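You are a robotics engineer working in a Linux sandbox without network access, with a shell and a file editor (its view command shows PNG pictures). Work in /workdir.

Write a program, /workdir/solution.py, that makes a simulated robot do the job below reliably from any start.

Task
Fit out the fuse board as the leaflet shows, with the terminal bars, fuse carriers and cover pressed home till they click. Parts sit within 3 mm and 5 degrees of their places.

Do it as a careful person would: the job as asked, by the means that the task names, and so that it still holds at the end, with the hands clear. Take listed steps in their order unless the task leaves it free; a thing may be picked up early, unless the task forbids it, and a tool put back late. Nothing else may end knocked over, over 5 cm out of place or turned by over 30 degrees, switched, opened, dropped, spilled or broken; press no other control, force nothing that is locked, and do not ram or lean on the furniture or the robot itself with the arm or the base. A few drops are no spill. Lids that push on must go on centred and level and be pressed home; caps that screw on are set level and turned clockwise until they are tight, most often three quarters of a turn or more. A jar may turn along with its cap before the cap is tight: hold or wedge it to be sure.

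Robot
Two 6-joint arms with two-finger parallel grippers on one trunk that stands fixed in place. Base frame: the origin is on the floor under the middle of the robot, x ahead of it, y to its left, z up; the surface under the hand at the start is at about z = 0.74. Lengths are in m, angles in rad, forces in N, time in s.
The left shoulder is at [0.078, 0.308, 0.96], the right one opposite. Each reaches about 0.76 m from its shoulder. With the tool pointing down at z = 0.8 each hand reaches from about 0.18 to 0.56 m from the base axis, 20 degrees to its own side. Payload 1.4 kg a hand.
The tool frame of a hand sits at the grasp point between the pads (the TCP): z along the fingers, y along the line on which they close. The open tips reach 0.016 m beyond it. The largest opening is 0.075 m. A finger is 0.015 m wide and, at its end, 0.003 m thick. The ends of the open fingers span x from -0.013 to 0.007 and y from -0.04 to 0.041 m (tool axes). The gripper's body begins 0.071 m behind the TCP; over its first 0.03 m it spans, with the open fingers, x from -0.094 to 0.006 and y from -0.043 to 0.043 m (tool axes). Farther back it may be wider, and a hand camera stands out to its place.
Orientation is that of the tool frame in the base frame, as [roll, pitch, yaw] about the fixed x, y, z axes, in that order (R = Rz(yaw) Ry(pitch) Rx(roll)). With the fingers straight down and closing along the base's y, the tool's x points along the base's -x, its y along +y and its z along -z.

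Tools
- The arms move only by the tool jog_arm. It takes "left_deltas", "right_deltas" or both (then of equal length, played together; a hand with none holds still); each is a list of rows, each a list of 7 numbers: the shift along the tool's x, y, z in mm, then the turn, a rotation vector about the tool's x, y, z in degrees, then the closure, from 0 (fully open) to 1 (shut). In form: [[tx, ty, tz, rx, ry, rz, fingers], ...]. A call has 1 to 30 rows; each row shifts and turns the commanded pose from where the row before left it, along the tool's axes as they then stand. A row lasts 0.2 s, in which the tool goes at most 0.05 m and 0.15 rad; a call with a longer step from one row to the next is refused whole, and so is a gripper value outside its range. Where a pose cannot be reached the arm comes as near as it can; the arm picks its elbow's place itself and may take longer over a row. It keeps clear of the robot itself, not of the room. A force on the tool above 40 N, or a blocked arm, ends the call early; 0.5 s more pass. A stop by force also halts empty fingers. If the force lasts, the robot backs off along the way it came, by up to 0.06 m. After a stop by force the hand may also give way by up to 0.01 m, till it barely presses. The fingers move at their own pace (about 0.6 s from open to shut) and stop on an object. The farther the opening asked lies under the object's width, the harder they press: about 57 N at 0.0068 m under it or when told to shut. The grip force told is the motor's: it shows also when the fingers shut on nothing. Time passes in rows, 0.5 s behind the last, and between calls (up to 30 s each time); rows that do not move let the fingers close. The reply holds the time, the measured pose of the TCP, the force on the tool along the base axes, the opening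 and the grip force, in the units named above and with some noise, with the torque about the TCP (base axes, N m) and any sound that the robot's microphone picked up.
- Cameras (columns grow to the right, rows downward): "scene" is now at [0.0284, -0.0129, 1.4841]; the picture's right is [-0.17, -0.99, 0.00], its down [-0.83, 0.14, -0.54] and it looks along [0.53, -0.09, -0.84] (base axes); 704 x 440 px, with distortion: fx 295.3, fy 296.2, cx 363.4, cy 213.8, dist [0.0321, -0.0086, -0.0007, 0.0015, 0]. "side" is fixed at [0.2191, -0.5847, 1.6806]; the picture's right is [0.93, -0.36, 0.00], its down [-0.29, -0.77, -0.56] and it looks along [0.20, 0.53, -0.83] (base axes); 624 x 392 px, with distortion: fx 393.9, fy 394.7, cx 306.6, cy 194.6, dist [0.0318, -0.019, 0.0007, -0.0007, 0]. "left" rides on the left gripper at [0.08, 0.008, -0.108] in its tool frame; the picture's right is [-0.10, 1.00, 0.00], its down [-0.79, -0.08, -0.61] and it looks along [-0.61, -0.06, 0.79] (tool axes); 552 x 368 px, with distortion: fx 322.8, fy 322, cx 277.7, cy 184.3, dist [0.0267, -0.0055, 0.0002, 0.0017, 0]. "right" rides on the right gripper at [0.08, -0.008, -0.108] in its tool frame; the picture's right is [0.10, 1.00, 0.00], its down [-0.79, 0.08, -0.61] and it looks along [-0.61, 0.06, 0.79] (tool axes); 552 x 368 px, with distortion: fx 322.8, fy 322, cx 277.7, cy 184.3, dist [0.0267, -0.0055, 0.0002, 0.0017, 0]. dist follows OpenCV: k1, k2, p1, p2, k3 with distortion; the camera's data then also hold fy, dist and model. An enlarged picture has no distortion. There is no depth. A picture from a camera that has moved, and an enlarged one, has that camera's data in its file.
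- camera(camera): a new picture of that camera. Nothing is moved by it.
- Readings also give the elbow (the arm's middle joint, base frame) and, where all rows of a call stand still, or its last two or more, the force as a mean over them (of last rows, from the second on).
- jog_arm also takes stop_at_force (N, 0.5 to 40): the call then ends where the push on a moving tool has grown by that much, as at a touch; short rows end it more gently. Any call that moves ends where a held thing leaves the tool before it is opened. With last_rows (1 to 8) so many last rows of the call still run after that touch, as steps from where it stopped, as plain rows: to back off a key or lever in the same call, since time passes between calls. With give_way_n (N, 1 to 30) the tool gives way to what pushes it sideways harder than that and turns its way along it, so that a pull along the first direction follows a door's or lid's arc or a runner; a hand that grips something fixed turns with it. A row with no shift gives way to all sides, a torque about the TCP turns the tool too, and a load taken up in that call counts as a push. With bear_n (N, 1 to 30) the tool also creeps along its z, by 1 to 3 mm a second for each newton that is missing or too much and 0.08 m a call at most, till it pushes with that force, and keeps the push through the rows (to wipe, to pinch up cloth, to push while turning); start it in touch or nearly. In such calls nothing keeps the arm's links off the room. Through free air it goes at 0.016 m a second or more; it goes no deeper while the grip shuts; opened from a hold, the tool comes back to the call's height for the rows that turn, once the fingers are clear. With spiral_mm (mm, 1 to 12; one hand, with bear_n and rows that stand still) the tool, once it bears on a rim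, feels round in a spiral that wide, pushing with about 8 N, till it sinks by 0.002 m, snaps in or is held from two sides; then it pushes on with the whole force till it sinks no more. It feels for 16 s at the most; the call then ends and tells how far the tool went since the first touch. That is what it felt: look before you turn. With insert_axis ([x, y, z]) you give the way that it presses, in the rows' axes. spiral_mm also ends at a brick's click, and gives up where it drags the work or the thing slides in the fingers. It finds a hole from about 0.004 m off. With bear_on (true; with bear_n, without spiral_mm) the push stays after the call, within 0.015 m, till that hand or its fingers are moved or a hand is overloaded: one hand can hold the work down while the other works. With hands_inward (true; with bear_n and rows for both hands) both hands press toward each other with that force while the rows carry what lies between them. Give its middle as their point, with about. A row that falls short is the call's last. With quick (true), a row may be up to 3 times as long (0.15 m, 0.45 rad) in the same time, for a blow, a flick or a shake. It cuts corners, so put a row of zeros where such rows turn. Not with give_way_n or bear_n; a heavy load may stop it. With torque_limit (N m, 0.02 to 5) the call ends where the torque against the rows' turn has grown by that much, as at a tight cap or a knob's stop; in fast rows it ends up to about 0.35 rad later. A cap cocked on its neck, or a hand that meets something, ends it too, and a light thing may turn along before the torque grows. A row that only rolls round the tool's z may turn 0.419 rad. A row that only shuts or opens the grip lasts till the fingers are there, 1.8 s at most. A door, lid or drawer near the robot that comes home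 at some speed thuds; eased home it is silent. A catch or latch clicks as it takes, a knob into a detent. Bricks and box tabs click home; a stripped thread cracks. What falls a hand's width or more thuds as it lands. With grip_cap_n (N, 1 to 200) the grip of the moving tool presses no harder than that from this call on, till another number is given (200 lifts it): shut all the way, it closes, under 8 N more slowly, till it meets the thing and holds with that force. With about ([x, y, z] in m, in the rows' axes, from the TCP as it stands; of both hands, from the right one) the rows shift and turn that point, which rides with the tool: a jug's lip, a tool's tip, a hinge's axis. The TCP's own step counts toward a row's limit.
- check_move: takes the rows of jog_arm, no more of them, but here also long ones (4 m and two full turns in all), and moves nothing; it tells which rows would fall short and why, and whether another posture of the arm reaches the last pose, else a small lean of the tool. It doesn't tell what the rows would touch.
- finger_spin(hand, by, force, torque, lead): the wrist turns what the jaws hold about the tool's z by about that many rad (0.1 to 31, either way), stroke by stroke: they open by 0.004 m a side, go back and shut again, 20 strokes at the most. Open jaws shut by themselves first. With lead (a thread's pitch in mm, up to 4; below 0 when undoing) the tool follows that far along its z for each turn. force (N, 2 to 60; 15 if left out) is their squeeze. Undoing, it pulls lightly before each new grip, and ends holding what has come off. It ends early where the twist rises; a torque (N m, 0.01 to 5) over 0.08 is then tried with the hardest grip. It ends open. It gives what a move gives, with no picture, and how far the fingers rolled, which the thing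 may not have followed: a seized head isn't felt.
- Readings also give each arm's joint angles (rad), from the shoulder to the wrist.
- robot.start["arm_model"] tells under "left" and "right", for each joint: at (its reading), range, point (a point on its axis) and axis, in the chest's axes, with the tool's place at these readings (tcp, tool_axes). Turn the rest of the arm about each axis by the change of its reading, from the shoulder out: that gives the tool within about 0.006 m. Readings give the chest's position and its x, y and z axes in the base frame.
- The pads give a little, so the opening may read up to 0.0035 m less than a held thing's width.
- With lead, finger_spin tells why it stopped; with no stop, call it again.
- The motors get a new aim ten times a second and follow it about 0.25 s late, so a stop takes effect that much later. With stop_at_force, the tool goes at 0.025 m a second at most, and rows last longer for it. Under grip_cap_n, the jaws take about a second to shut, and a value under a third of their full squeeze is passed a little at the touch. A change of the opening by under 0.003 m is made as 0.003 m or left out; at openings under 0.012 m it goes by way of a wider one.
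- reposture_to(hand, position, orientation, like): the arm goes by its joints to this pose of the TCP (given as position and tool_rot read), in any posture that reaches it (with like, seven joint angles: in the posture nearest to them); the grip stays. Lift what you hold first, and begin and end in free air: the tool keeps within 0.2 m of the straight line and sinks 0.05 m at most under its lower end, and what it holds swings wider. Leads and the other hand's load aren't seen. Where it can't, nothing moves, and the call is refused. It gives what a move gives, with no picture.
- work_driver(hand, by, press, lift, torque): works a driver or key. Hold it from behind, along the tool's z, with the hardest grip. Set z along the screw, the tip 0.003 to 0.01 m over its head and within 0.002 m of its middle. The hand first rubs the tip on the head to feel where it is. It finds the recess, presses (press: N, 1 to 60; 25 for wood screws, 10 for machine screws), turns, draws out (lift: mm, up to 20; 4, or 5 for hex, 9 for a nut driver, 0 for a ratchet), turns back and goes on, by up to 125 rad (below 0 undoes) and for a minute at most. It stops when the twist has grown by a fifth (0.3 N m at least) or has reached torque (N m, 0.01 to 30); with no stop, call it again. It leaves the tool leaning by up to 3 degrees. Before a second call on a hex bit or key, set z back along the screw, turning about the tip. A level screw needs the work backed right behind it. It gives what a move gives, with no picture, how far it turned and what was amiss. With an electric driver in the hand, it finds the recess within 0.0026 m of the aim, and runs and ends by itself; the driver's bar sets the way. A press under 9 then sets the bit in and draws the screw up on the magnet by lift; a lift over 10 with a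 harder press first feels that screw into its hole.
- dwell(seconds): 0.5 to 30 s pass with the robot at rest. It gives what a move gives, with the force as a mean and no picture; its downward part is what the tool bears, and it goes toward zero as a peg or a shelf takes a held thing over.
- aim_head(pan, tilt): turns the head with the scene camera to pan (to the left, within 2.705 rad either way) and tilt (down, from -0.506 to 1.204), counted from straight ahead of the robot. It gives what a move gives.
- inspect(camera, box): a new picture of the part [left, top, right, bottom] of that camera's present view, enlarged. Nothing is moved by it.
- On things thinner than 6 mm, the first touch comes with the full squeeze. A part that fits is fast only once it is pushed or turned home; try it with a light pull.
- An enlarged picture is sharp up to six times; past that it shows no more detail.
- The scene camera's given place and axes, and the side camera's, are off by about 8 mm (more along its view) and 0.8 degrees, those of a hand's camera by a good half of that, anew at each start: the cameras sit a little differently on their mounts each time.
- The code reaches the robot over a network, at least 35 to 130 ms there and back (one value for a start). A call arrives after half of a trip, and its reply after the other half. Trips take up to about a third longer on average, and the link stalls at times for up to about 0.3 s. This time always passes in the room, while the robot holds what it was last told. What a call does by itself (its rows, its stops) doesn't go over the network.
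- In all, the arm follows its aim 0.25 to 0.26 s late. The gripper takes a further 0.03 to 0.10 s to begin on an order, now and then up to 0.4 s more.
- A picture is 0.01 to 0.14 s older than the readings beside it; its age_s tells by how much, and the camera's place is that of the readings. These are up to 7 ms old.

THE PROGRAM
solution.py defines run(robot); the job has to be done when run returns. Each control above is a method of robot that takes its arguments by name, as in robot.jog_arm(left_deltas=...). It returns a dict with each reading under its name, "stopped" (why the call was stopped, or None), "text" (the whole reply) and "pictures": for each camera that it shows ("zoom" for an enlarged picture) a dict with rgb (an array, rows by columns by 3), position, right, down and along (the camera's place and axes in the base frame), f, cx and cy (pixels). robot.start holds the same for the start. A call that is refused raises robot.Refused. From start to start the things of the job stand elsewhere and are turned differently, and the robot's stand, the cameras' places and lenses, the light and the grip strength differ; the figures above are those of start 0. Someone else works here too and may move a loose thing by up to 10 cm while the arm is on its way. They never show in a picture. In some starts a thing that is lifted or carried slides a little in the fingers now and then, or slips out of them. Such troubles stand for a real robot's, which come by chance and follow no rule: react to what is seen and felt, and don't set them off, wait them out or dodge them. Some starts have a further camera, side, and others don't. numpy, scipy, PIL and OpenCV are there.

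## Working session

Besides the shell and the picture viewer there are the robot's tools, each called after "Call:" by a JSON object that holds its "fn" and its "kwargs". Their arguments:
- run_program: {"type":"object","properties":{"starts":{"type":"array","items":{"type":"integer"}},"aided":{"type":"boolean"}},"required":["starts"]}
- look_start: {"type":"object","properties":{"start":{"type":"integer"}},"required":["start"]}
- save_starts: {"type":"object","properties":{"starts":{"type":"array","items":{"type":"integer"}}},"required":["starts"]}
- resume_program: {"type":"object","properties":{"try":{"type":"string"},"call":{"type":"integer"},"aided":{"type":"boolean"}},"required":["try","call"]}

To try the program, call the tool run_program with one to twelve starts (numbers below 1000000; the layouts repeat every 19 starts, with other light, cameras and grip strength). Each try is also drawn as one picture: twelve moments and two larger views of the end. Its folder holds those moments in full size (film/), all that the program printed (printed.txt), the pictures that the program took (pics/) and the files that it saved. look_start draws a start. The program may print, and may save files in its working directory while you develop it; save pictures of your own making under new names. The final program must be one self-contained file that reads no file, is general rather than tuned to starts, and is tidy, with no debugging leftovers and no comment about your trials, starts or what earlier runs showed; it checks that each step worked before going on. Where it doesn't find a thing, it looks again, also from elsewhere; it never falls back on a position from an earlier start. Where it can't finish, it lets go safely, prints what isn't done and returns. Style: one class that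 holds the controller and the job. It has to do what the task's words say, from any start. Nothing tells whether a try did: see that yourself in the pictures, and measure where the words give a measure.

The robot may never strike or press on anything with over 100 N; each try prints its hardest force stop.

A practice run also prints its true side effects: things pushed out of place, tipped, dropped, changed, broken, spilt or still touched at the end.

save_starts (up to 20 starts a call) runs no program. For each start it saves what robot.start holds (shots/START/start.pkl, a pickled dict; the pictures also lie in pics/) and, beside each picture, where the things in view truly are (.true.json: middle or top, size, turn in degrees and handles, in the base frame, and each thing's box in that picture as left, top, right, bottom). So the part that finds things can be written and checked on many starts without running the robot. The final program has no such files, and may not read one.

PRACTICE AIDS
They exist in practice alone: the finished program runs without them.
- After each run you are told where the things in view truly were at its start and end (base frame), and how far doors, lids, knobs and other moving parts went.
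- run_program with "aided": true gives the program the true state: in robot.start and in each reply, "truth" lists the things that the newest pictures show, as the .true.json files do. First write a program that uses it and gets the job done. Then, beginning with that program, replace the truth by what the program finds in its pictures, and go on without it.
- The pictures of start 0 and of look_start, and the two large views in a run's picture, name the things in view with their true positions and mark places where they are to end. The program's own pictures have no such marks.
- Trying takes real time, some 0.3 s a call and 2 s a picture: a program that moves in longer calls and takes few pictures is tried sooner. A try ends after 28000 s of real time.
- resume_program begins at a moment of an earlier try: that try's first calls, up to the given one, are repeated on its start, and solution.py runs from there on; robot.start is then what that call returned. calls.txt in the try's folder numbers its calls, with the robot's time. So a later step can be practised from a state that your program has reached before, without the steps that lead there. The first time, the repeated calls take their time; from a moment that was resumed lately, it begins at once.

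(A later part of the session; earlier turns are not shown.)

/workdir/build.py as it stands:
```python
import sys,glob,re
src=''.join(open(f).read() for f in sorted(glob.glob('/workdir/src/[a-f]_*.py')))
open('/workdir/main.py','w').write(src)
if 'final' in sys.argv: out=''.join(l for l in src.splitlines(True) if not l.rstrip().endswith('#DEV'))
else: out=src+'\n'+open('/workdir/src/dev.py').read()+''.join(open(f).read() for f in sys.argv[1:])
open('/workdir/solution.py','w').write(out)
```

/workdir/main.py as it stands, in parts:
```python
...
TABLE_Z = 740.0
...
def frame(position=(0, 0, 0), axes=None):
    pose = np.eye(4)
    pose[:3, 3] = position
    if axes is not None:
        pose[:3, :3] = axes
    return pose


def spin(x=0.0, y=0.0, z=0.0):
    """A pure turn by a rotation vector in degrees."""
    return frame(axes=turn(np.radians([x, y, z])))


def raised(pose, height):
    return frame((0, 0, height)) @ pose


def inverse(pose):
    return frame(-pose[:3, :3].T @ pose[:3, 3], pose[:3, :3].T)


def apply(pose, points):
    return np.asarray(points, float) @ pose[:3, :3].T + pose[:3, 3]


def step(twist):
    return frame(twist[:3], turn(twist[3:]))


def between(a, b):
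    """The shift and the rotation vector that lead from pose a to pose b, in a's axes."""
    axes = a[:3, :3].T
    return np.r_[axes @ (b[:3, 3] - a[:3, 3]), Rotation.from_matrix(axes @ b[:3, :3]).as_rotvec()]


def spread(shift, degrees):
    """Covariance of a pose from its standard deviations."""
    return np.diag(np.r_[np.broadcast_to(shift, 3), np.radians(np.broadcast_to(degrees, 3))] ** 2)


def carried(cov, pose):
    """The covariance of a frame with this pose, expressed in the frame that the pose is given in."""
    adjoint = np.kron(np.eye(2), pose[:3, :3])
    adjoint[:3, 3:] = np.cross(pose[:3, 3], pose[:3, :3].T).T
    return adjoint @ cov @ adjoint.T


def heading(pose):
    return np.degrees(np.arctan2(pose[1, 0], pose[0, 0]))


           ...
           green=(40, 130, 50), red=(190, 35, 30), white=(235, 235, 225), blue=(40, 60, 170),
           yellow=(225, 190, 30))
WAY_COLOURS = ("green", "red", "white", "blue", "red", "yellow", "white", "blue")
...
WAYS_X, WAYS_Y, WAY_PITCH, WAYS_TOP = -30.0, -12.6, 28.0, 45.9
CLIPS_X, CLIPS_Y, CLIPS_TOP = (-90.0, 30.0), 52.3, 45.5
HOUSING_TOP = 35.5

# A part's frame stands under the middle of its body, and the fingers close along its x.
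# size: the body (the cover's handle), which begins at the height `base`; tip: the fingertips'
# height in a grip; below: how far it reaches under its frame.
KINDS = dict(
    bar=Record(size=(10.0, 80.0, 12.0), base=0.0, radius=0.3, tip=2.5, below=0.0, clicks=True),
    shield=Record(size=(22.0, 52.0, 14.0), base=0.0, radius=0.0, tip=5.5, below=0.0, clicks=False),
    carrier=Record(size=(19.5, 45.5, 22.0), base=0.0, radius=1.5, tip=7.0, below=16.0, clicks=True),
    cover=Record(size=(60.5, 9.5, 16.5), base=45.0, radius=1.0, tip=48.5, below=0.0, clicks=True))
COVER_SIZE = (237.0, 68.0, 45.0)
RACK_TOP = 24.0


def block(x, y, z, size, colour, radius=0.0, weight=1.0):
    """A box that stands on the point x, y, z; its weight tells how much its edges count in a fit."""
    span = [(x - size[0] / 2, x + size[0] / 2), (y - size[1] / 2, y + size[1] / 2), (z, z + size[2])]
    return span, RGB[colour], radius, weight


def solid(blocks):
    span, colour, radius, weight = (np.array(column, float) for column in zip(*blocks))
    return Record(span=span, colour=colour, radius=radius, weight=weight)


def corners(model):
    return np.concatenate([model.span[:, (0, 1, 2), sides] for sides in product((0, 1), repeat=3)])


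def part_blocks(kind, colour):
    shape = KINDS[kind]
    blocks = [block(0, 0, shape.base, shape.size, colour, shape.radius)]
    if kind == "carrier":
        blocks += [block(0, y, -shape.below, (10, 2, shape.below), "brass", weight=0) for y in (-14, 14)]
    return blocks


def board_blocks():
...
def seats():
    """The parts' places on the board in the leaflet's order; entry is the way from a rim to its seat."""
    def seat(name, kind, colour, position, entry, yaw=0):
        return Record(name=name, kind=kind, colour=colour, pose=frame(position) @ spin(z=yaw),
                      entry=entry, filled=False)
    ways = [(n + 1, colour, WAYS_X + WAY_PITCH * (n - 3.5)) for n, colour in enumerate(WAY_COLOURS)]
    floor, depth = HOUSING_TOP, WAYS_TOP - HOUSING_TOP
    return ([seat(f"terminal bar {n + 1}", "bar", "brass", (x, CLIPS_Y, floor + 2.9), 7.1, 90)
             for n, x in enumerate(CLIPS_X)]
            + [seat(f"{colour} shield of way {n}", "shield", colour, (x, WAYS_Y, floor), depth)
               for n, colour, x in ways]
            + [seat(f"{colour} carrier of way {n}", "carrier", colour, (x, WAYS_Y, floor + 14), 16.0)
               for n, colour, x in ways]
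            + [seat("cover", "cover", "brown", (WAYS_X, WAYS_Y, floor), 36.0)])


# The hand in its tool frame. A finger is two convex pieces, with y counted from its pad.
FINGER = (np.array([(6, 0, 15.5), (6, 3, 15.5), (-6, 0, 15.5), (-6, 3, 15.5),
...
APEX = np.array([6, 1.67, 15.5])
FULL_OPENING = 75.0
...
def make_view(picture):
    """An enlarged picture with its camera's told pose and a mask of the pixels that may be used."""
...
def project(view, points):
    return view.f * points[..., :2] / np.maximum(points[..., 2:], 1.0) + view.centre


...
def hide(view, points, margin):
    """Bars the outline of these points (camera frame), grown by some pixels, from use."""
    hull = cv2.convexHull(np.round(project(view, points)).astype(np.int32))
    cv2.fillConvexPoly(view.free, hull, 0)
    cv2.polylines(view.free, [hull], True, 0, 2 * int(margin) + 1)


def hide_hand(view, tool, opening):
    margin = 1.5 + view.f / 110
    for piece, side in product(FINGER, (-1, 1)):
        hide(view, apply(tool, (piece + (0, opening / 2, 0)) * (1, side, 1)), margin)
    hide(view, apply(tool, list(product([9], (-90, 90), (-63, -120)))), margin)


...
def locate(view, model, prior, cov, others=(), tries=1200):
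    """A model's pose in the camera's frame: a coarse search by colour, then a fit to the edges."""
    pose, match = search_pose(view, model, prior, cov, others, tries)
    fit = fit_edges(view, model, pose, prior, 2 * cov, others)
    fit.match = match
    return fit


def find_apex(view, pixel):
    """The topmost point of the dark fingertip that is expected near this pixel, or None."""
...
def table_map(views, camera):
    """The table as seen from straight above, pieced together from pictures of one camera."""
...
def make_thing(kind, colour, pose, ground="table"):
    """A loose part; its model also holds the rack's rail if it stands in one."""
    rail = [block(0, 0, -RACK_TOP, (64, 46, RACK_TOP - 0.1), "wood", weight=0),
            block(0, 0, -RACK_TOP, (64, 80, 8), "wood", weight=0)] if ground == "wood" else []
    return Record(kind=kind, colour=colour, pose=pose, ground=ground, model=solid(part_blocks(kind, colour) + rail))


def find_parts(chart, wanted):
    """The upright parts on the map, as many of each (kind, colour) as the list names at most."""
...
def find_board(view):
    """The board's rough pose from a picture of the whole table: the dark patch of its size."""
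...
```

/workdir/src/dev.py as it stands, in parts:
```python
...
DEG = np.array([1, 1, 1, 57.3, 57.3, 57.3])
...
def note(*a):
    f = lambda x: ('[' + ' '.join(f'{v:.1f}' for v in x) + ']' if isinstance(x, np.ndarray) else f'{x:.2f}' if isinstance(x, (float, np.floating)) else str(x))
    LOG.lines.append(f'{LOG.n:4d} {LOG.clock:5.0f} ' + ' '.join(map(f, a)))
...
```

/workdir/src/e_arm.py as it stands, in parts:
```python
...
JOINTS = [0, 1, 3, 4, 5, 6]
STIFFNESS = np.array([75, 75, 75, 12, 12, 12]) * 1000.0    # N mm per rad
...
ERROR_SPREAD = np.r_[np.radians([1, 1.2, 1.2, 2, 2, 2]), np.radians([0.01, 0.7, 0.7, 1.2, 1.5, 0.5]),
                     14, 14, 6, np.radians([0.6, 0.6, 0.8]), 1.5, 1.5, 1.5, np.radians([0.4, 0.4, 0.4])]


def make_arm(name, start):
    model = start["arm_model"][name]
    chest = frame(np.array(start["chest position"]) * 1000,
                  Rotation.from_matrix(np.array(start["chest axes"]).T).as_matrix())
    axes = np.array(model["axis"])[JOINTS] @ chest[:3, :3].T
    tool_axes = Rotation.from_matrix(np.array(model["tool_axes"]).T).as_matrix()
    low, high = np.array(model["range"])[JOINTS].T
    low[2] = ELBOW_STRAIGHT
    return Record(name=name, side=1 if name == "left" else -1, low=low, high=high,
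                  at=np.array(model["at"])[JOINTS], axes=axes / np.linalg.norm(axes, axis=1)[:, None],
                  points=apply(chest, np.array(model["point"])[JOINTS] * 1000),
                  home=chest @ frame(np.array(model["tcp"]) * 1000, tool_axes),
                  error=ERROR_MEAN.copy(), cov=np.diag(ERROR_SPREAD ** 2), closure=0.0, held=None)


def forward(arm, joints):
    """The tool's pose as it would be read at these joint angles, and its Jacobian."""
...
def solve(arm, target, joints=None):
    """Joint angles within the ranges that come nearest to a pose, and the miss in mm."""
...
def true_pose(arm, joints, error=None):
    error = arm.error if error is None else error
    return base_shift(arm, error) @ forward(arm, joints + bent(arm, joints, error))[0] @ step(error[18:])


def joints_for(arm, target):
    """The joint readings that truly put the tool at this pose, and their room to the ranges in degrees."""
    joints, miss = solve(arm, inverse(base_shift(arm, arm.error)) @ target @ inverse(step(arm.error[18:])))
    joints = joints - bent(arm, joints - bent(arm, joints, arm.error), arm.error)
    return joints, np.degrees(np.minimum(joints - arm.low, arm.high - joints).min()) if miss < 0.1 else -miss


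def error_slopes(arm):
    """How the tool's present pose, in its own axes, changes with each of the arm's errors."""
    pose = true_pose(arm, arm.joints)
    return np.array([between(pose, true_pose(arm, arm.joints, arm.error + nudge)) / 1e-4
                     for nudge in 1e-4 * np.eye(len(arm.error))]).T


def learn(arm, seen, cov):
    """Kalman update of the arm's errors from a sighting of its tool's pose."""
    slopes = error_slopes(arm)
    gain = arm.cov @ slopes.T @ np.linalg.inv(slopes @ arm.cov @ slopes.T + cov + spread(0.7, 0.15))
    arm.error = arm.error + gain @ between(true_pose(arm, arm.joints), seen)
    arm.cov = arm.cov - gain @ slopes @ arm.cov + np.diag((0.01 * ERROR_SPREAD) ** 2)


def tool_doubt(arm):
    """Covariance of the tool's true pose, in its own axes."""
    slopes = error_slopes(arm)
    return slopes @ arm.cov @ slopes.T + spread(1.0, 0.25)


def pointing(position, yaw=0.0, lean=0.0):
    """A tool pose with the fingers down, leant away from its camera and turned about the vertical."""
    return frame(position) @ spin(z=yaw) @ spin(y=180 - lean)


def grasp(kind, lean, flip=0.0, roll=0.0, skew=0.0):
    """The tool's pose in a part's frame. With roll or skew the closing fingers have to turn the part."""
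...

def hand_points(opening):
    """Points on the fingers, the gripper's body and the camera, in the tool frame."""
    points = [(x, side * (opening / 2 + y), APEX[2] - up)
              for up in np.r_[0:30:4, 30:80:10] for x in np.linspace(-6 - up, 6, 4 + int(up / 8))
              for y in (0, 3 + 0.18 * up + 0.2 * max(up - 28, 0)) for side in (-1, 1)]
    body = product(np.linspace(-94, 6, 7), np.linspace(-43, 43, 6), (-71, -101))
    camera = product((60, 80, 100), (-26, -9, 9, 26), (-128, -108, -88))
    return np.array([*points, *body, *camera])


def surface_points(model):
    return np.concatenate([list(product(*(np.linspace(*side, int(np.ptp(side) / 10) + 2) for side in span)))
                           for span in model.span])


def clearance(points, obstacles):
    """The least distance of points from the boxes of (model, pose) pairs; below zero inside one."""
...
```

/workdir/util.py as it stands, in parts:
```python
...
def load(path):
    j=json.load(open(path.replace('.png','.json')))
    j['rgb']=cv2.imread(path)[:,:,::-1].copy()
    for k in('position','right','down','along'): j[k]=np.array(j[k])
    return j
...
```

```bash
cd /workdir && python3 - <<'EOF'
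import re
p='src/b_models.py'; s=open(p).read()
a=s.index('# A part\'s frame'); b=s.index('def block(')
s=s[:a]+'''# A part's frame stands under the middle of its body, and the fingers close along its x.
# size: the body (the cover's handle), which begins at the height `base`; tip: the fingertips'
# height in a grip; below: how far it reaches under its frame; lean: the most that the hand may
# lean while fitting it.
KINDS = dict(
    bar=Record(size=(10.0, 80.0, 12.0), base=0.0, radius=0.3, tip=2.5, below=0.0, lean=30),
    shield=Record(size=(22.0, 52.0, 14.0), base=0.0, radius=0.0, tip=6.5, below=0.0, lean=40),
    carrier=Record(size=(19.5, 45.5, 22.0), base=0.0, radius=1.5, tip=7.0, below=16.0, lean=52),
    cover=Record(size=(60.5, 9.5, 16.5), base=45.0, radius=1.0, tip=48.0, below=0.0, lean=30))
COVER_SIZE = (237.0, 68.0, 45.0)
RACK_TOP = 24.0


'''+s[b:]
s=s.replace("HOUSING_TOP = 35.5","HOUSING_TOP, POCKET_FLOOR, POCKET_RIM = 35.5, 41.0, 48.0")
s=s.replace("yellow=(225, 190, 30))","yellow=(225, 190, 30), clear=(125, 138, 132))")
s=s.replace('''for y in (-14, 14)]
    return blocks''','''for y in (-14, 14)]
    if kind == "cover":
        blocks.append(block(0, 0, 0, COVER_SIZE, "clear", weight=0))
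    return blocks''')
a=s.index('    floor, depth = HOUSING_TOP'); b=s.index('# The hand in its tool frame')
s=s[:a]+'''    return ([seat(f"terminal bar {n + 1}", "bar", "brass", (x, CLIPS_Y, HOUSING_TOP + 2.9), 7.1, 90)
             for n, x in enumerate(CLIPS_X)]
            + [seat(f"{colour} shield of way {n}", "shield", colour, (x, WAYS_Y, POCKET_FLOOR), 7.0)
               for n, colour, x in ways]
            + [seat(f"{colour} carrier of way {n}", "carrier", colour, (x, WAYS_Y, POCKET_FLOOR + 14), 16.0)
               for n, colour, x in ways]
            + [seat("cover", "cover", "brown", (WAYS_X, WAYS_Y, HOUSING_TOP), 41.5)])


'''+s[b:]
open(p,'w').write(s)
p='src/e_arm.py'; s=open(p).read()
s=s.replace('''cov=np.diag(ERROR_SPREAD ** 2), closure=0.0, held=None)''','''cov=np.diag(ERROR_SPREAD ** 2),
                  trim=np.zeros(3), closure=0.0, held=None)''')
s=s.replace('''    slopes = error_slopes(arm)
    gain =''','''    slopes = error_slopes(arm)
    arm.cov = arm.cov + np.diag(ERROR_DRIFT ** 2)
    gain =''')
s=s.replace("arm.cov - gain @ slopes @ arm.cov + np.diag((0.01 * ERROR_SPREAD) ** 2)","arm.cov - gain @ slopes @ arm.cov")
s=s.replace('''np.radians([0.4, 0.4, 0.4])]
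''','''np.radians([0.4, 0.4, 0.4])]
ERROR_DRIFT = 0.01 * ERROR_SPREAD + np.r_[np.zeros(12), 0.4, 0.4, 0.5, np.zeros(9)]
''')
s=s.replace('''def hand_points(''','''def hook(lean, flip, behind):
    """The shut hand's pose in a part's frame, leant across the part with its tips just behind it."""
    pose = spin(y=-lean) @ pointing((0, 0, 0), 90)
    return spin(z=flip) @ frame(np.array([behind, 0, 4]) - apply(pose, (0, 0, APEX[2]))) @ pose


def hand_points(''')
open(p,'w').write(s)
EOF
cat > src/f_job.py <<'EOF'
# ---------------------------------------------------------------- the controller and the job

LEANS = (-30, -25, -20, -10, 0, 10, 15, 20, 25, 30, 35, 40, 44, 48, 52, 56)
SLANTS = [(0, 0), *product((-8, 8, -14, 14, -20, 20), (0,)), *product((-14, 0, 14), (-20, 20))]
SHAKE = (0, 0.5, -0.5, 0.5, -0.5, 0)    # small rolls of the hand, which free the joints from their friction
FORCES = (7, 12, 17, 22, 26, 30)


class FuseBoardJob:
    """Steps that fail raise RuntimeError; the hand then lets go, looks again and tries anew."""

    def __init__(self, robot):
        self.robot = robot
        self.sizes = {name: picture["rgb"].shape[1::-1] for name, picture in robot.start["pictures"].items()}
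        self.arms = [make_arm(name, robot.start) for name in ("left", "right")]
        self.take_readings(robot.start)
        for arm in self.arms:
            arm.aim = arm.read
        self.seats = seats()
        self.loose = []
        self.board = self.head = self.whole = self.working = None
        self.clicked = False

    # ------------------------------------------------------------ moving

    def take_readings(self, reply):
        for arm in self.arms:
            axes = Rotation.from_euler("xyz", reply[f"{arm.name}_tool_rot"]).as_matrix()
            arm.read = frame(np.array(reply[f"{arm.name}_position"]) * 1000, axes)
            arm.joints = solve(arm, arm.read, np.array(reply[f"{arm.name}_joint angles"])[JOINTS])[0]
            arm.pose = true_pose(arm, arm.joints)
            arm.opening = reply[f"{arm.name}_opening"] * 1000
            arm.force = np.array(reply[f"{arm.name}_ft_force"])

    def send(self, arm, aims=(), pace=30.0, still=0):
        """Leads the arm's command through these poses, in rows rounded as the robot rounds them."""
        rows = []
        for aim in aims:
            start, twist = arm.aim, between(arm.aim, aim)
            count = int(max(np.linalg.norm(twist[:3]) / pace, np.linalg.norm(twist[3:]) / 0.12)) + 1
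            for n in range(1, count + 1):
                row = between(arm.aim, start @ step(twist * n / count))
                rows.append([*row[:3].round(1), *np.degrees(row[3:]).round(2), arm.closure])
                arm.aim = arm.aim @ frame(rows[-1][:3]) @ spin(*rows[-1][3:6])
        rows = np.array(rows + [[0] * 6 + [arm.closure]] * still, float).tolist()
        for first in range(0, len(rows), 30):
            reply = self.robot.jog_arm(**{f"{arm.name}_deltas": rows[first:first + 30]})
            self.take_readings(reply)
            self.clicked |= "click" in reply["text"]
            if reply["stopped"] or "out of reach" in reply["text"]:
                arm.aim = arm.read
                raise RuntimeError(f"the {arm.name} arm was stopped: {reply['stopped'] or 'out of reach'}")

    def set_fingers(self, arm, opening):
        arm.closure = float(np.clip(1 - opening / FULL_OPENING, 0, 1))
        self.send(arm, still=3)

    def reach(self, arm, target):
        joints, room = joints_for(arm, target)
        if room < 2:
            raise RuntimeError(f"the {arm.name} arm cannot reach {target[:3, 3].round()}")
        return joints

    def command(self, arm, target, force=0.0, point=None):
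        """The command that holds the tool at a pose while a point of it pushes straight down."""
        joints = self.reach(arm, target)
        push = np.array([0, 0, -force])
        lever = np.zeros(3) if point is None else point - target[:3, 3]
        give = forward(arm, joints)[1].T @ np.r_[push, np.cross(lever, push)] / STIFFNESS
        return frame(arm.trim) @ forward(arm, np.clip(joints + give, arm.low + 0.02, arm.high - 0.02))[0]

    def glide(self, arm, target, pace=10.0, shake=SHAKE):
        """Goes straight to a nearby pose; gives how far the tool stays off, along the base axes."""
        aim = self.command(arm, target)
        self.send(arm, [aim @ spin(z=roll) for roll in shake], pace)
        return (arm.pose - target)[:3, 3]

    def settle(self, arm, target, within=1.0, pace=10.0, rounds=5):
        """Glides to a pose and trims the command until the tool is there."""
        for count in range(rounds):
            miss = self.glide(arm, target, pace)
            note('  settle', miss) #DEV
            if np.linalg.norm(miss * (1, 1, 0.5)) < within:
                break
            arm.trim = np.clip(arm.trim - (0.6 if count else 0.25) * miss, (-4, -4, -4), (4, 4, 12))
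        return miss

    def rise(self, arm, height, pace=6.0):
        self.glide(arm, raised(arm.pose, height), pace, shake=[0])

    def sweep(self, arm, *stations, pace=35.0):
        """A free move by the joints, through these joint angles."""
        path = [solve(arm, arm.aim, arm.joints)[0]]
        for joints in stations:
            path += list(np.linspace(path[-1], joints, int(np.abs(joints - path[-1]).max() / 0.11) + 2)[1:])
        arm.trim = np.zeros(3)
        self.send(arm, [forward(arm, joints)[0] for joints in path[1:]], pace)

    def obstacles(self, without=None):
        things = [(thing.model, thing.pose) for thing in self.loose if thing is not without]
        return [(self.board_model(), self.board), *things]

    def travel(self, arm, target):
        """Goes to a pose over everything in between, and not along the leaflet at the back."""
        points = hand_points(FULL_OPENING * (1 - arm.closure) if arm.held is None else arm.opening)
        if arm.held is not None:
            points = np.r_[points, apply(arm.held.pose, surface_points(arm.held.model))]
        start, obstacles = arm.pose, self.obstacles()
        drawn = [frame((min(0, 600 - pose[0, 3]), 0, 0)) @ pose for pose in (start, target)]
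        way = [start, *drawn, target] if np.linalg.norm((start - target)[:2, 3]) > 60 else [start, target]
        level = min(max(start[2, 3], target[2, 3]), min(start[2, 3], target[2, 3]) + 60)
        for lift in (0, 12, 25, 40, 60, 85, 115):
            stations = [joints_for(arm, raised(pose, max(0, level + lift - pose[2, 3])))[0] for pose in way]
            swept = np.concatenate([apply(true_pose(arm, joints), points)
                                    for a, b in zip(stations, stations[1:])
                                    for joints in np.linspace(a, b, int(np.abs(a - b).max() / 0.04) + 2)])
            low = swept[swept[:, 2] < TABLE_Z + 115]
            if not len(low) or (low[:, 2].min() > TABLE_Z + 20 and clearance(low, obstacles) > 12):
                break
        pace = 35 if arm.held is None else 25
        if level + lift > start[2, 3] + 10:
            self.sweep(arm, stations[0], pace=pace)
        self.sweep(arm, *stations[1:], pace=pace)
        if level + lift > target[2, 3] + 2:
            self.sweep(arm, self.reach(arm, target), pace=15)

    def park(self, arm):
        """Takes the hand out of the head camera's view and out of the other hand's way."""
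        target = pointing((170, arm.side * 540, 950), arm.side * 45)
        if self.board is None:
            self.sweep(arm, self.reach(arm, target))
        elif np.linalg.norm((arm.pose - target)[:3, 3]) > 60:
            self.travel(arm, target)

    def approach(self, arm, target, opening):
        """Parks the other hand and brings this one, empty, to a pose."""
        self.park(self.arms[arm is self.arms[0]])
        self.working, arm.closure = arm, float(1 - opening / FULL_OPENING)
        self.travel(arm, target)

    def press(self, arm, target, point, most):
        """Pushes a point straight down with growing force until it clicks, and eases off again."""
        for force in FORCES:
            if self.clicked or force > most:
                break
            self.send(arm, [self.command(arm, target, force, point)], pace=6, still=1)
            note('press', force, arm.force, (arm.pose - target)[:3, 3], between(target, arm.pose)[3:] * 57.3, self.clicked) #DEV
        self.send(arm, [self.command(arm, frame(arm.pose[:3, 3], target[:3, :3]), 1.0)], pace=15)

    # ------------------------------------------------------------ seeing

    def picture(self, camera, box=None):
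        box = (0, 0, *self.sizes[camera]) if box is None else box
        return make_view(self.robot.inspect(camera=camera, box=[int(side) for side in box])["pictures"]["zoom"])

    def zoom_on(self, camera, x, y):
        """An enlarged picture of the head camera that holds this stretch of the table."""
        pixels = project(self.whole, apply(inverse(camera), list(product(x, y, (TABLE_Z, TABLE_Z + 50)))))
        return self.picture("scene", [*np.maximum(pixels.min(0), 0), *np.minimum(pixels.max(0), self.sizes["scene"])])

    def board_model(self):
        blocks = board_blocks()
        for seat in self.seats:
            if seat.filled:
                shape = KINDS[seat.kind]
                size = np.abs(seat.pose[:3, :3] @ shape.size)
                blocks.append(block(*apply(seat.pose, (0, 0, shape.base)), size, seat.colour, shape.radius, 0.4))
        return solid(blocks)

    def find_the_board(self):
        """Finds the board, and from it the head camera's true pose."""
        for pan, tilt in ((0.0, 0.95), (0.15, 0.9), (-0.15, 1.0)):
            self.take_readings(self.robot.aim_head(pan=pan, tilt=tilt))
            self.whole = self.picture("scene")
            rough = find_board(self.whole)
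            if rough is None:
                continue
            x, y = rough[:2, 3]
            view = self.zoom_on(self.whole.told, (x - 110, x + 110), (y - 215, y + 215))
            fit = locate(view, self.board_model(), inverse(view.told) @ rough, spread(8, 1.5))
            if fit.quality > 0.5:
                self.board = levelled(view.told @ fit.pose, TABLE_Z)
                self.head = self.board @ inverse(fit.pose)
                return
        raise RuntimeError("the board is not to be seen")

    def survey(self):
        """Finds the parts that are not yet on the board."""
        for arm in self.arms:
            self.park(arm)
        views = [self.zoom_on(self.head, (290, 810), (y - 240, y + 240)) for y in (-380, 0, 380)]
        wanted = [(seat.kind, seat.colour) for seat in self.seats if not seat.filled]
        self.loose = find_parts(table_map(views, self.head), wanted)
        note('survey', len(self.loose), 'of', len(wanted)) #DEV

    def calibrate_camera(self, arm):
        """Finds where the hand's camera truly sits from the fingertips in its picture."""
        self.set_fingers(arm, FULL_OPENING)
        for x, y, lean in ((300, 350, -10), (280, 280, -15), (330, 420, -5), (260, 380, -20)):
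            self.sweep(arm, self.reach(arm, pointing((x, arm.side * y, 930), 0, lean)))
            view = self.picture(arm.name)
            told = inverse(view.told) @ arm.read
            tips = (APEX + (0, arm.opening / 2, 0)) * [(1, -1, 1), (1, 1, 1)]
            found = [find_apex(view, pixel) for pixel in project(view, apply(told, tips))]
            if all(pixel is not None for pixel in found):
                def misfit(twist):
                    return np.r_[(project(view, apply(told @ step(twist), tips)) - found).ravel(),
                                 twist[:3] * 0.05, twist[3:] * 40]
                result = least_squares(misfit, np.zeros(6))
                note('eye', result.x * DEG, result.cost) #DEV
                if result.cost < 1.0:
                    arm.eye = told @ step(result.x)
                    return
        raise RuntimeError(f"the {arm.name} fingertips are not to be seen")

    def calibrate_arm(self, arm):
        """Looks at the board from several postures to learn the arm's errors."""
        self.park(self.arms[arm is self.arms[0]])
        good = 0
        for x, y, z, yaw, lean in ((80, -60, 160, 0, 15), (30, -30, 125, 0, 35), (110, -20, 120, 75, 0),
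                                   (100, -70, 140, -25, 10), (60, -50, 170, 20, 25), (20, -80, 150, 0, 20)):
            place = apply(self.board, (-arm.side * x, y, z))
            self.sweep(arm, self.reach(arm, pointing(place, arm.side * yaw, lean)))
            good += self.sight_board(arm, self.look(arm), tries=1200 if good else 3000) is not None
            if good == 3:
                return
        raise RuntimeError(f"the {arm.name} camera does not make out the board")

    def look(self, arm):
        view = self.picture(arm.name)
        hide_hand(view, arm.eye, arm.opening)
        return view

    def sight_board(self, arm, view, covered=(), tries=800):
        """Learns from the board where the arm is; gives the board's pose in the camera's frame, or None."""
        view = Record(**{**vars(view), "free": view.free.copy()})
        if len(covered):
            hide(view, covered, 6)
        doubt, tool = tool_doubt(arm), inverse(self.board) @ arm.pose
        fit = locate(view, self.board_model(), arm.eye @ inverse(tool), carried(doubt, tool), tries=tries)
        seen = self.board @ inverse(fit.pose) @ arm.eye
        cov, surprise = carried(fit.cov, inverse(seen) @ self.board), between(arm.pose, seen)
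        note('board', fit.match, fit.quality, surprise * DEG, np.sqrt(np.diag(cov)) * DEG) #DEV
        if fit.match < 0.5 or fit.quality < 0.45 or surprise @ np.linalg.solve(doubt + cov, surprise) > 50:
            return None
        learn(arm, seen, cov)
        arm.pose = true_pose(arm, arm.joints)
        return fit.pose

    def sight_loose(self, arm, thing, pose, doubt):
        """A loose part's pose as this arm has to reckon with it here."""
        view, camera = self.look(arm), arm.eye @ inverse(arm.pose)
        others = [(model, camera @ place) for model, place in self.obstacles(thing)
                  if np.linalg.norm((place - thing.pose)[:2, 3]) < 90 + 0.9 * model.span.max()]
        fit = locate(view, thing.model, camera @ pose, doubt, others, tries=600)
        note('loose', fit.match, fit.quality, between(camera @ pose, fit.pose) * DEG) #DEV
        if fit.match < 0.5 or fit.quality < 0.45:
            raise RuntimeError(f"the {thing.colour} {thing.kind} is not where it was")
        return levelled(inverse(camera) @ fit.pose)

    def find_again(self, arm, thing):
        """A first sight of a loose part from the hand, near where the head camera saw it."""
        doubt = carried(tool_doubt(arm), inverse(thing.pose) @ arm.pose) + spread((3, 3, 1), (0.3, 0.3, 5))
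        return self.sight_loose(arm, thing, thing.pose, doubt)

    def sight_held(self, arm, view, doubt):
        """Measures anew how the part lies in the hand; tells whether it was made out."""
        held = arm.held
        others = [(self.board_model(), arm.eye @ inverse(arm.pose) @ self.board)]
        fit = locate(view, held.model, arm.eye @ held.pose, doubt, others, tries=500)
        note('held', fit.match, fit.quality, between(arm.eye @ held.pose, fit.pose) * DEG) #DEV
        if fit.quality > 0.4:
            held.pose = inverse(arm.eye) @ fit.pose
        return fit.quality > 0.4

    def sight_seated(self, arm, seat):
        """How a part that has been let go lies in its seat's frame, or None."""
        view, model = self.look(arm), solid(part_blocks(seat.kind, seat.colour))
        place = arm.eye @ inverse(arm.pose) @ self.board @ seat.pose
        board = self.sight_board(arm, view, apply(raised(place, 2), corners(model)[::len(model.span)]))
        board = place @ inverse(seat.pose) if board is None else board
        fit = locate(view, model, board @ raised(seat.pose, 1), spread((0.8, 1, 2.5), (4, 3, 1)),
                     [(self.board_model(), board)], tries=500)
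        note('seated', fit.match, fit.quality, between(board @ seat.pose, fit.pose) * DEG) #DEV
        return None if fit.quality < 0.4 else inverse(board @ seat.pose) @ fit.pose

    # ------------------------------------------------------------ planning

    def strain(self, arm, tool, opening, obstacles, least_room=9):
        """A cost for a tool pose, from the room that the joints and the hand have; infinite if they have none."""
        points = apply(tool, hand_points(opening))
        room = joints_for(arm, tool)[1] if points[:, 2].min() > TABLE_Z - 3.5 else 0
        if room < least_room:
            return np.inf
        gap = clearance(points[points[:, 2] < TABLE_Z + 110], obstacles)
        return np.inf if gap < 0.5 else 1.5 * max(0, 22 - room) + 8 * max(0, 3 - gap)

    def hands(self, most_lean=90):
        return [(number, lean) for number in (0, 1) for lean in LEANS if abs(lean) <= most_lean]

    def ways_to_take(self, thing, pose, hands, slants=((0, 0),)):
        """The best grip on a thing at this pose, for each (arm's number, lean) that has one."""
        width, around, ways = KINDS[thing.kind].size[0], self.obstacles(thing), {}
        for (number, lean), flip, (roll, skew) in product(hands, (0, 180), slants):
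            grip = grasp(thing.kind, lean, flip, roll, skew)
            for slack in (14, 8):
                opening = min(width + slack + 0.5 * abs(skew), FULL_OPENING)
                cost = (self.strain(self.arms[number], pose @ grip, opening, around)
                        + 2 * abs(roll) + 0.8 * abs(skew) + 14 - slack)
                if cost < ways.get((number, lean), Record(cost=np.inf)).cost:
                    ways[number, lean] = Record(cost=cost, grip=grip, opening=opening)
        return ways

    def ways_to_set(self, thing, goal, hands, rolls=(0,)):
        """The best turn of a held thing at its goal, for each (arm's number, lean) that has one."""
        width, around, ways = KINDS[thing.kind].size[0], self.obstacles(thing), {}
        for (number, lean), flip, roll in product(hands, (0, 180), rolls):
            turned = spin(z=flip) @ spin(y=roll)
            tool = raised(goal @ turned @ grasp(thing.kind, lean), 3)
            cost = self.strain(self.arms[number], tool, width + 2, around) + 4 * abs(roll) + 0.5 * abs(lean - 10)
            if cost < ways.get((number, lean), Record(cost=np.inf)).cost:
                ways[number, lean] = Record(cost=cost, turned=turned)
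        return ways

    def plan(self, thing, takings, settings):
        """The best pair of a way to take a thing and a way to set it down, or None."""
        plans = [Record(thing=thing, arm=self.arms[number], lean=lean, grip=take.grip, opening=take.opening,
                        turned=settings[number, lean].turned,
                        cost=take.cost + settings[number, lean].cost + 10 * (self.arms[number] is not self.working))
                 for (number, lean), take in takings.items() if (number, lean) in settings]
        return cheapest(plans)

    def plan_relay(self, thing, takings, settings):
        """A plan that takes a thing to a free spot on the table, from where it can be fitted."""
        hands = sorted(takings, key=lambda hand: takings[hand].cost + 0.5 * abs(hand[1]))[:3]
        around, points, plans = self.obstacles(thing), surface_points(thing.model), []
        for x, y, yaw in product((360, 405, 470), range(-120, 361, 60), (-90, -45, 0, 45)):
            spot = frame((x, y, TABLE_Z)) @ spin(z=yaw)
            if clearance(apply(spot, points), around) > 25:
                there = self.plan(thing, takings, self.ways_to_set(thing, spot, hands))
                onward = there and self.plan(thing, self.ways_to_take(thing, spot, settings), settings)
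                if onward:
                    there.spot = spot
                    there.cost += onward.cost + 0.03 * np.linalg.norm((spot - thing.pose)[:2, 3])
                    plans.append(there)
        return cheapest(plans)

    def plan_drag(self, thing):
        """A plan that hooks a far part from behind and draws it nearer along the table."""
        around, plans = self.obstacles(thing), []
        for arm, lean, flip, behind in product(self.arms, range(-58, 59, 4), (0, 180), (14, 9, 5)):
            grip = hook(lean, flip, np.sign(lean) * behind)
            back = -np.sign(lean) * (thing.pose @ spin(z=flip))[:3, 0]
            cost = self.strain(arm, thing.pose @ grip, 0, around, 5) if abs(lean) > 20 else np.inf
            for length in range(15, 151, 15) if cost < np.inf else ():
                pose = frame(back * length) @ thing.pose
                if (clearance(apply(pose, surface_points(thing.model)), around) < 18
                        or self.strain(arm, pose @ grip, 0, around, 5) == np.inf):
                    break
                plans.append(Record(thing=thing, arm=arm, grip=grip, shift=back * length,
                                    cost=cost + abs(lean) - 4 * behind + 2 * max(pose[0, 3], 620)))
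        return cheapest(plans)

    # ------------------------------------------------------------ handling parts

    def pick(self, plan):
        arm, thing, shape = plan.arm, plan.thing, KINDS[plan.thing.kind]
        over = shape.base + shape.size[2] - shape.tip + 8
        self.approach(arm, raised(thing.pose @ plan.grip, over + 16), plan.opening)
        pose = self.find_again(arm, thing)
        self.settle(arm, raised(pose @ plan.grip, over), 2.0)
        pose = self.sight_loose(arm, thing, pose, spread(1.5, (0.4, 0.4, 2)))
        miss = self.settle(arm, pose @ plan.grip, 1.2, pace=3, rounds=4)
        if miss[2] > 3:
            raise RuntimeError(f"the fingers do not get down beside the {thing.colour} {thing.kind}")
        self.set_fingers(arm, 0)
        note('gripped', miss, arm.opening) #DEV
        if not shape.size[0] - 4 < arm.opening < shape.size[0] + 4:
            raise RuntimeError(f"the fingers missed the {thing.colour} {thing.kind}")
        self.loose = [other for other in self.loose if other is not thing]
        held = inverse(frame(miss @ pose[:3, :3] * (0, 1, 1)) @ grasp(thing.kind, plan.lean))
        slant = np.degrees(np.arcsin(abs(plan.grip[2, 1])))
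        arm.held = Record(thing=thing, pose=held, model=solid(part_blocks(thing.kind, thing.colour)))
        self.send(arm, [self.command(arm, raised(arm.pose, shape.below + rise)) for rise in (3, 8, 14, 22)], pace=5)
        if not self.sight_held(arm, self.look(arm), spread((0.7, 2.5, 2.5), (4, 1 + slant / 2, 1))):
            raise RuntimeError(f"the {thing.colour} {thing.kind} does not lie well in the hand")

    def let_go(self, arm, slack):
        """Opens the fingers a little and takes them straight up off the part."""
        shape = KINDS[arm.held.thing.kind]
        arm.held = None
        self.glide(arm, arm.pose, shake=SHAKE[-3:])
        self.set_fingers(arm, shape.size[0] + slack)
        self.rise(arm, shape.base + shape.size[2] - shape.tip + 14, pace=4)

    def relay(self, plan):
        """Takes a thing and stands it on the plan's spot."""
        arm, thing = plan.arm, plan.thing
        self.pick(plan)
        target = plan.spot @ plan.turned @ inverse(arm.held.pose)
        self.travel(arm, raised(target, 22))
        self.settle(arm, raised(target, 8), 3.0)
        self.glide(arm, raised(target, -3), pace=2)
        thing.pose = levelled(arm.pose @ arm.held.pose, TABLE_Z)
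        self.let_go(arm, 10)
        self.loose.append(thing)

    def drag(self, plan):
        arm, thing = plan.arm, plan.thing
        self.approach(arm, raised(thing.pose @ plan.grip, 35), 0)
        pose = self.find_again(arm, thing)
        target = pose @ plan.grip
        self.settle(arm, raised(target, 18), 2.0)
        note('hooked', self.glide(arm, target, pace=3)) #DEV
        self.glide(arm, frame(plan.shift) @ target, pace=6, shake=[0])
        self.rise(arm, 35)
        thing.pose = frame(plan.shift) @ thing.pose
        thing.pose = levelled(self.find_again(arm, thing), TABLE_Z)

    def line_up(self, arm, place, height):
        """Holds the part true over its place on the board; gives the tool's pose for the part at that place."""
        for count in range(4):
            target = self.board @ place @ inverse(arm.held.pose)
            self.settle(arm, raised(target, height + (0 if count else 5)), 1.0 if count else 2.5)
            view = self.look(arm)
            seen = self.sight_held(arm, view, spread((0.4, 1.5, 1.5), (2.5, 0.5, 0.5)))
            board = self.sight_board(arm, view, apply(arm.eye @ arm.held.pose, corners(arm.held.model)))
            if seen and board is not None and count:
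                note('off', between(board @ place, arm.eye @ arm.held.pose) * DEG) #DEV
                target = self.board @ place @ inverse(arm.held.pose)
                if np.linalg.norm((arm.pose - target)[:2, 3]) > 1:
                    self.settle(arm, raised(target, height))
                return target
        raise RuntimeError("the part cannot be lined up with its place")

    def insert(self, seat, plan):
        arm, shape, place = plan.arm, KINDS[seat.kind], seat.pose @ plan.turned
        self.travel(arm, raised(self.board @ place @ inverse(arm.held.pose), seat.entry + 16))
        self.clicked = False
        for _ in range(4):
            target = self.line_up(arm, place, (12.5 if seat.kind == "cover" else seat.entry) + 5)
            miss = self.glide(arm, target, pace=1.5)
            note('down', miss, self.clicked, arm.force) #DEV
            self.sight_held(arm, self.look(arm), spread((0.4, 1.5, 1.5), (2.5, 0.5, 0.5))) #DEV
            if miss[2] < (4 if seat.kind == "shield" else min(seat.entry, 12.5) - 1):
                break
        else:
            raise RuntimeError(f"the {seat.name} does not go in")
        if seat.kind != "shield":
            self.press(arm, target, apply(self.board @ place, (0, 0, shape.base + shape.size[2] / 2)), 30)
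        self.let_go(arm, 3 if seat.kind == "shield" else 5)
        self.sight_seated(arm, seat)
        seat.filled = True

    def fill(self, seat):
        """Gets a fitting part into a seat, by way of the table if it lies awkwardly."""
        things = [thing for thing in self.loose if (thing.kind, thing.colour) == (seat.kind, seat.colour)]
        if not things:
            raise RuntimeError(f"there is no {seat.colour} {seat.kind} to be seen")
        rolls = (0, -3, 3, -6, 6) if seat.kind == "bar" else (0,)
        settings = self.ways_to_set(things[0], self.board @ seat.pose, self.hands(KINDS[seat.kind].lean), rolls)
        for _ in range(6):
            plan = cheapest(self.plan(thing, self.ways_to_take(thing, thing.pose, settings), settings)
                            for thing in things)
            if plan:
                note('==', seat.name, plan.arm.name, plan.lean, plan.opening, plan.cost) #DEV
                self.pick(plan)
                return self.insert(seat, plan)
            thing = min(things, key=lambda thing: thing.pose[0, 3])
            takings = self.ways_to_take(thing, thing.pose, self.hands(), SLANTS if seat.kind == "bar" else SLANTS[:1])
            plan = self.plan_relay(thing, takings, settings)
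            if plan:
                note('== relay', thing.pose[:2, 3], plan.arm.name, plan.lean, plan.opening, plan.cost, plan.spot[:2, 3], heading(plan.spot)) #DEV
                self.relay(plan)
                continue
            plan = self.plan_drag(thing)
            if not plan:
                break
            note('== drag', thing.pose[:2, 3], plan.arm.name, plan.shift) #DEV
            self.drag(plan)
        raise RuntimeError(f"the {seat.colour} {seat.kind} cannot be got at")

    def prepare(self):
        for arm in self.arms:
            self.calibrate_camera(arm)
            self.park(arm)
        self.find_the_board()
        self.survey()
        for arm in self.arms:
            self.calibrate_arm(arm)

    def run(self):
        self.prepare()
        for seat in self.seats:
            if not seat.filled:
                self.fill(seat)


def run(robot):
    FuseBoardJob(robot).run()
EOF
python3 - <<'EOF'
p='/workdir/src/a_head.py'; s=open(p).read()
s=s.rstrip('\n')+'''


def levelled(pose, height=None):
    """A pose with the same heading but no tilt, at the same or a given height."""
    return frame((*pose[:2, 3], pose[2, 3] if height is None else height)) @ spin(z=heading(pose))


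def cheapest(plans):
    return min(filter(None, plans), key=lambda plan: plan.cost, default=None)


'''
open(p,'w').write(s)
EOF
python3 build.py
cat > tmp/plans.py <<'EOF'
import sys; sys.path.insert(0,'/workdir')
import main; from main import *
import pickle,json,time
main.note=lambda *a:None
np.set_printoptions(precision=0,suppress=True,linewidth=200)
lay=pickle.load(open('tmp/lay.pkl','rb'))
def setup(s):
    job=FuseBoardJob(Record(start=pickle.load(open(f'shots/{s}/start.pkl','rb')))); job.board=frame((540,0,740))@spin(z=-90)
    job.loose=[make_thing(k,'brass' if k=='bar' else 'brown',levelled(p,740)) for k,p in lay[s]]
    for x in json.load(open(f'shots/{s}/pics/000_scene.true.json'))['things']:
        c,_,k=x['name'].split(); job.loose.append(make_thing(k,c,frame((*np.array(x['centre'][:2])*1000,740+24*(k=='carrier')))@spin(z=x['yaw']),'wood' if k=='carrier' else 'table'))
    return job
def desc(p):
    g=p.grip; return f'{p.arm.name[0]} lean{getattr(p,"lean",0)} roll{np.degrees(np.arcsin(abs(g[2,1]))):.0f} skew{np.degrees(np.arcsin(abs(g[1,1]))):.0f} c{p.cost:.0f}'
if __name__=='__main__':
  for s in map(int,sys.argv[1:]):
    job=setup(s); o=[]
    def relay(p): o.append(f'relay {p.thing.pose[:2,3]} {desc(p)} to {p.spot[:2,3]} {heading(p.spot):.0f};'); p.thing.pose=p.spot; job.working=p.arm
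    def drag(p): o.append(f'DRAG {p.thing.pose[:2,3]} {desc(p)} by {p.shift[:2]};'); p.thing.pose=frame(p.shift)@p.thing.pose
    def pick(p): job.loose=[t for t in job.loose if t is not p.thing]; job.working=p.arm
    def insert(seat,p): seat.filled=True; o.append(f'{p.arm.name[0]}{p.lean}/{p.cost:.0f}'+(f' r{np.degrees(np.arcsin(p.turned[2,0])):.0f}\n   ' if seat.kind=='bar' else ''))
    job.relay,job.drag,job.pick,job.insert=relay,drag,pick,insert
    t=time.time()
    for seat in job.seats:
        try: job.fill(seat)
        except RuntimeError as e: o.append(f'FAIL {e};')
    print(s,*o,f't={time.time()-t:.0f}',flush=True)
EOF
(python3 tmp/plans.py 0 1 2 > tmp/p1.txt 2>&1 &) ; timeout 500 python3 tmp/plans.py 4 14 7; cat tmp/p1.txt
```

```text
4 relay [ 667. -201.] r lean35 roll8 skew0 c91 to [ 405. -120.] 0; l30/44 r-6
    relay [ 687. -381.] r lean35 roll20 skew0 c136 to [ 360. -120.] 0; r-30/49 r-3
    l10/10 l10/14 l15/16 l15/16 l20/19 l25/21 l35/26 l35/43 r48/29 r40/26 r35/21 r30/15 r25/13 r20/10 r15/9 r15/8 relay [775. 259.] l lean56 roll0 skew0 c72 to [360. 120.] -90; l20/5 t=38
14 relay [ 659. -400.] r lean25 roll14 skew0 c103 to [ 405. -120.] 0; l30/44 r-6
    relay [ 660. -239.] r lean10 roll20 skew0 c119 to [ 360. -120.] 0; r-30/49 r-3
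    l10/10 l10/14 l15/16 l15/16 l20/19 l25/21 l30/24 l35/26 r48/29 r40/26 r35/21 r30/15 r25/13 r20/10 r15/9 r15/8 relay [719. 275.] l lean48 roll0 skew0 c51 to [360. 120.] -90; l20/5 t=40
7 DRAG [ 697. -200.] r lean0 roll42 skew0 c1328 by [-26. -16.]; relay [ 671. -216.] r lean30 roll14 skew0 c106 to [405. -60.] 0; l30/44 r-6
    DRAG [ 759. -348.] r lean0 roll50 skew0 c1279 by [-119.   19.]; relay [ 641. -329.] r lean10 roll14 skew0 c108 to [ 360. -120.] 0; r-30/49 r-3
    l10/10 l10/14 l15/16 l15/16 l20/19 l25/21 l30/24 l35/26 r48/29 r40/26 r35/21 r30/15 r25/13 r20/10 r15/9 r15/8 l25/18 t=56
0 relay [ 641. -405.] r lean35 roll8 skew0 c94 to [ 405. -120.] 0; l30/44 r-6
    relay [ 676. -193.] r lean35 roll13 skew20 c135 to [ 360. -120.] 0; r-30/49 r-3
    l10/10 l10/14 l15/16 l15/16 l20/19 l25/21 l30/24 l35/26 r48/29 r40/26 r35/21 r30/15 r25/13 r20/10 r15/9 r15/8 relay [745. 298.] l lean52 roll0 skew0 c54 to [360. 120.] -90; l20/5 t=37
1 relay [ 640. -233.] r lean-20 roll8 skew0 c96 to [ 405. -120.] 0; l30/44 r-6
    DRAG [ 781. -262.] r lean0 roll58 skew0 c1269 by [-150.   -1.]; relay [ 631. -263.] r lean10 roll14 skew0 c106 to [ 360. -120.] 0; r-30/49 r-3
    l10/10 l10/14 l15/16 l15/16 FAIL the red shield cannot be got at; l25/8 l30/24 l35/26 r48/29 r40/26 r35/21 r30/15 r25/13 r20/10 r15/9 r15/8 l30/20 t=45
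2 relay [ 602. -287.] r lean10 roll8 skew0 c79 to [ 360. -120.] -90; l30/44 r-6
    relay [ 652. -383.] r lean44 roll0 skew20 c114 to [ 360. -120.] 0; r-30/49 r-3
    l10/10 l10/14 l15/16 l15/16 l20/19 l25/21 l30/24 l35/26 r48/35 r40/26 r35/21 r30/15 r25/13 r20/10 r15/9 r15/8 relay [675. 330.] l lean35 roll0 skew0 c44 to [470. 360.] -90; l20/5 t=39
```

```bash
cd /workdir && sed -i 's/rolls = (0, -3, 3, -6, 6) if/rolls = range(-12, 13, 3) if/' src/f_job.py && python3 build.py
```

```text
(no output)
```

Call:
{"fn": "run_program", "kwargs": {"starts": [0]}}

```text
start 0: the program ran to its end; ended at 94 s after 34 calls; force stops 0; side effects: none; picture: runs/015_start0/film.png
truly, at the start (base frame, m): green fuse shield middle [0.379, 0.273, 0.747], turned -100.0 degrees; red fuse shield middle [0.566, 0.333, 0.747], turned -104.0 degrees; white fuse shield middle [0.483, 0.4, 0.747], turned -65.0 degrees; blue fuse shield middle [0.379, 0.107, 0.747], turned -64.0 degrees; red fuse shield middle [0.527, 0.279, 0.747], turned -93.0 degrees; yellow fuse shield middle [0.382, 0.206, 0.747], turned -78.0 degrees; white fuse shield middle [0.483, 0.35, 0.747], turned -84.0 degrees; blue fuse shield middle [0.524, 0.22, 0.747], turned -96.0 degrees; green fuse carrier middle [0.429, -0.437, 0.767], turned -77.0 degrees; red fuse carrier middle [0.394, -0.285, 0.767], turned -77.0 degrees; white fuse carrier middle [0.484, -0.318, 0.767], turned -77.0 degrees; blue fuse carrier middle [0.418, -0.387, 0.767], turned -77.0 degrees; red fuse carrier middle [0.507, -0.419, 0.767], turned -77.0 degrees; yellow fuse carrier middle [0.472, -0.267, 0.767], turned -77.0 degrees; white fuse carrier middle [0.406, -0.336, 0.767], turned -77.0 degrees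; blue fuse carrier middle [0.496, -0.369, 0.767], turned -77.0 degrees
truly, at the end (base frame, m): green fuse shield middle [0.379, 0.273, 0.747], turned -100.0 degrees; red fuse shield middle [0.566, 0.333, 0.747], turned -104.0 degrees; white fuse shield middle [0.483, 0.4, 0.747], turned -65.0 degrees; blue fuse shield middle [0.379, 0.107, 0.747], turned -64.0 degrees; red fuse shield middle [0.527, 0.279, 0.747], turned -93.0 degrees; yellow fuse shield middle [0.382, 0.206, 0.747], turned -78.0 degrees; white fuse shield middle [0.483, 0.35, 0.747], turned -84.0 degrees; blue fuse shield middle [0.524, 0.22, 0.747], turned -96.0 degrees; green fuse carrier middle [0.429, -0.437, 0.767], turned -77.0 degrees; red fuse carrier middle [0.394, -0.285, 0.767], turned -77.0 degrees; white fuse carrier middle [0.484, -0.318, 0.767], turned -77.0 degrees; blue fuse carrier middle [0.418, -0.387, 0.767], turned -77.0 degrees; red fuse carrier middle [0.507, -0.419, 0.767], turned -77.0 degrees; yellow fuse carrier middle [0.472, -0.267, 0.767], turned -77.0 degrees; white fuse carrier middle [0.406, -0.336, 0.767], turned -77.0 degrees; blue fuse carrier middle [0.496, -0.369, 0.767], turned -77.0 degrees
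~~~~^^^^^^^^^^^^
  File "solution.py", line 1146, in fill
    self.relay(plan)
    ~~~~~~~~~~^^^^^^
  File "solution.py", line 1071, in relay
    self.pick(plan)
    ~~~~~~~~~^^^^^^
  File "solution.py", line 1042, in pick
    pose = self.find_again(arm, thing)
  File "solution.py", line 936, in find_again
    return self.sight_loose(arm, thing, thing.pose, doubt)
           ~~~~~~~~~~~~~~~~^^^^^^^^^^^^^^^^^^^^^^^^^^^^^^^
  File "solution.py", line 930, in sight_loose
    raise RuntimeError(f"the {thing.colour} {thing.kind} is not where it was")
RuntimeError: the brass bar is not where it was
```

```bash
cd /workdir; grep -v settle runs/015_start0/notes.txt | cut -c1-200 | head -120
```

```text
   3     2 eye [-2.6 2.3 7.4 -0.0 -0.0 0.0] 0.08
   7     8 eye [0.5 2.7 2.6 0.1 -0.0 -0.2] 0.04
  14    11 survey 19 of 19
  16    35 board 0.90 0.78 [8.9 -4.2 -9.4 1.6 -0.8 0.9] [0.2 0.4 0.3 0.1 0.1 0.0]
  18    38 board 0.83 0.70 [-2.2 1.7 1.7 -0.2 -0.1 0.0] [0.2 0.5 0.2 0.2 0.1 0.1]
  20    44 board 0.90 0.81 [1.0 -1.4 -0.2 -0.3 -0.8 -0.1] [0.5 0.3 0.2 0.2 0.2 0.1]
  25    60 board 0.87 0.80 [8.4 -5.7 -9.5 -0.4 -1.1 3.8] [0.2 0.3 0.4 0.1 0.1 0.0]
  27    63 board 0.76 0.69 [-0.4 -0.2 -0.6 0.0 -0.1 0.1] [0.2 0.5 0.4 0.2 0.1 0.1]
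  29    69 board 0.85 0.88 [2.1 2.0 -1.3 -0.0 -0.1 -0.1] [0.3 0.4 0.2 0.2 0.1 0.1]
  30    70 checkpoint
  30    70 == relay [629.1 -409.8] right 35 24.00 93.49 [405.0 -120.0] 0.00
  34    94 loose 0.56 0.41 [3.2 2.4 -2.6 0.1 -0.2 0.2]
  34    94 Traceback (most recent call last):
  File "solution.py", line 1216, in run
    script(job)
    ~~~~~~^^^^^
  File "solution.py", line 1207, in script
    def script(job): job.run()
                     ~~~~~~~^^
  File "solution.py", line 1168, in run
    self.fill(seat)
    ~~~~~~~~~^^^^^^
  File "solution.py", line 1205, in fill
    self.send(self.arms[0], still=1); checkpoint(self); note('checkpoint'); return _fill(self, seat)
                                                                                   ~~~~~^^^^^^^^^^^^
  File "solution.py", line 1146, in fill
    self.relay(plan)
    ~~~~~~~~~~^^^^^^
  File "solution.py", line 1071, in relay
    self.pick(plan)
    ~~~~~~~~~^^^^^^
  File "solution.py", line 1042, in pick
    pose = self.find_again(arm, thing)
  File "solution.py", line 936, in find_again
    return self.sight_loose(arm, thing, thing.pose, doubt)
           ~~~~~~~~~~~~~~~~^^^^^^^^^^^^^^^^^^^^^^^^^^^^^^^
  File "solution.py", line 930, in sight_loose
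    raise RuntimeError(f"the {thing.colour} {thing.kind} is not where it was")
RuntimeError: the brass bar is not where it was
```

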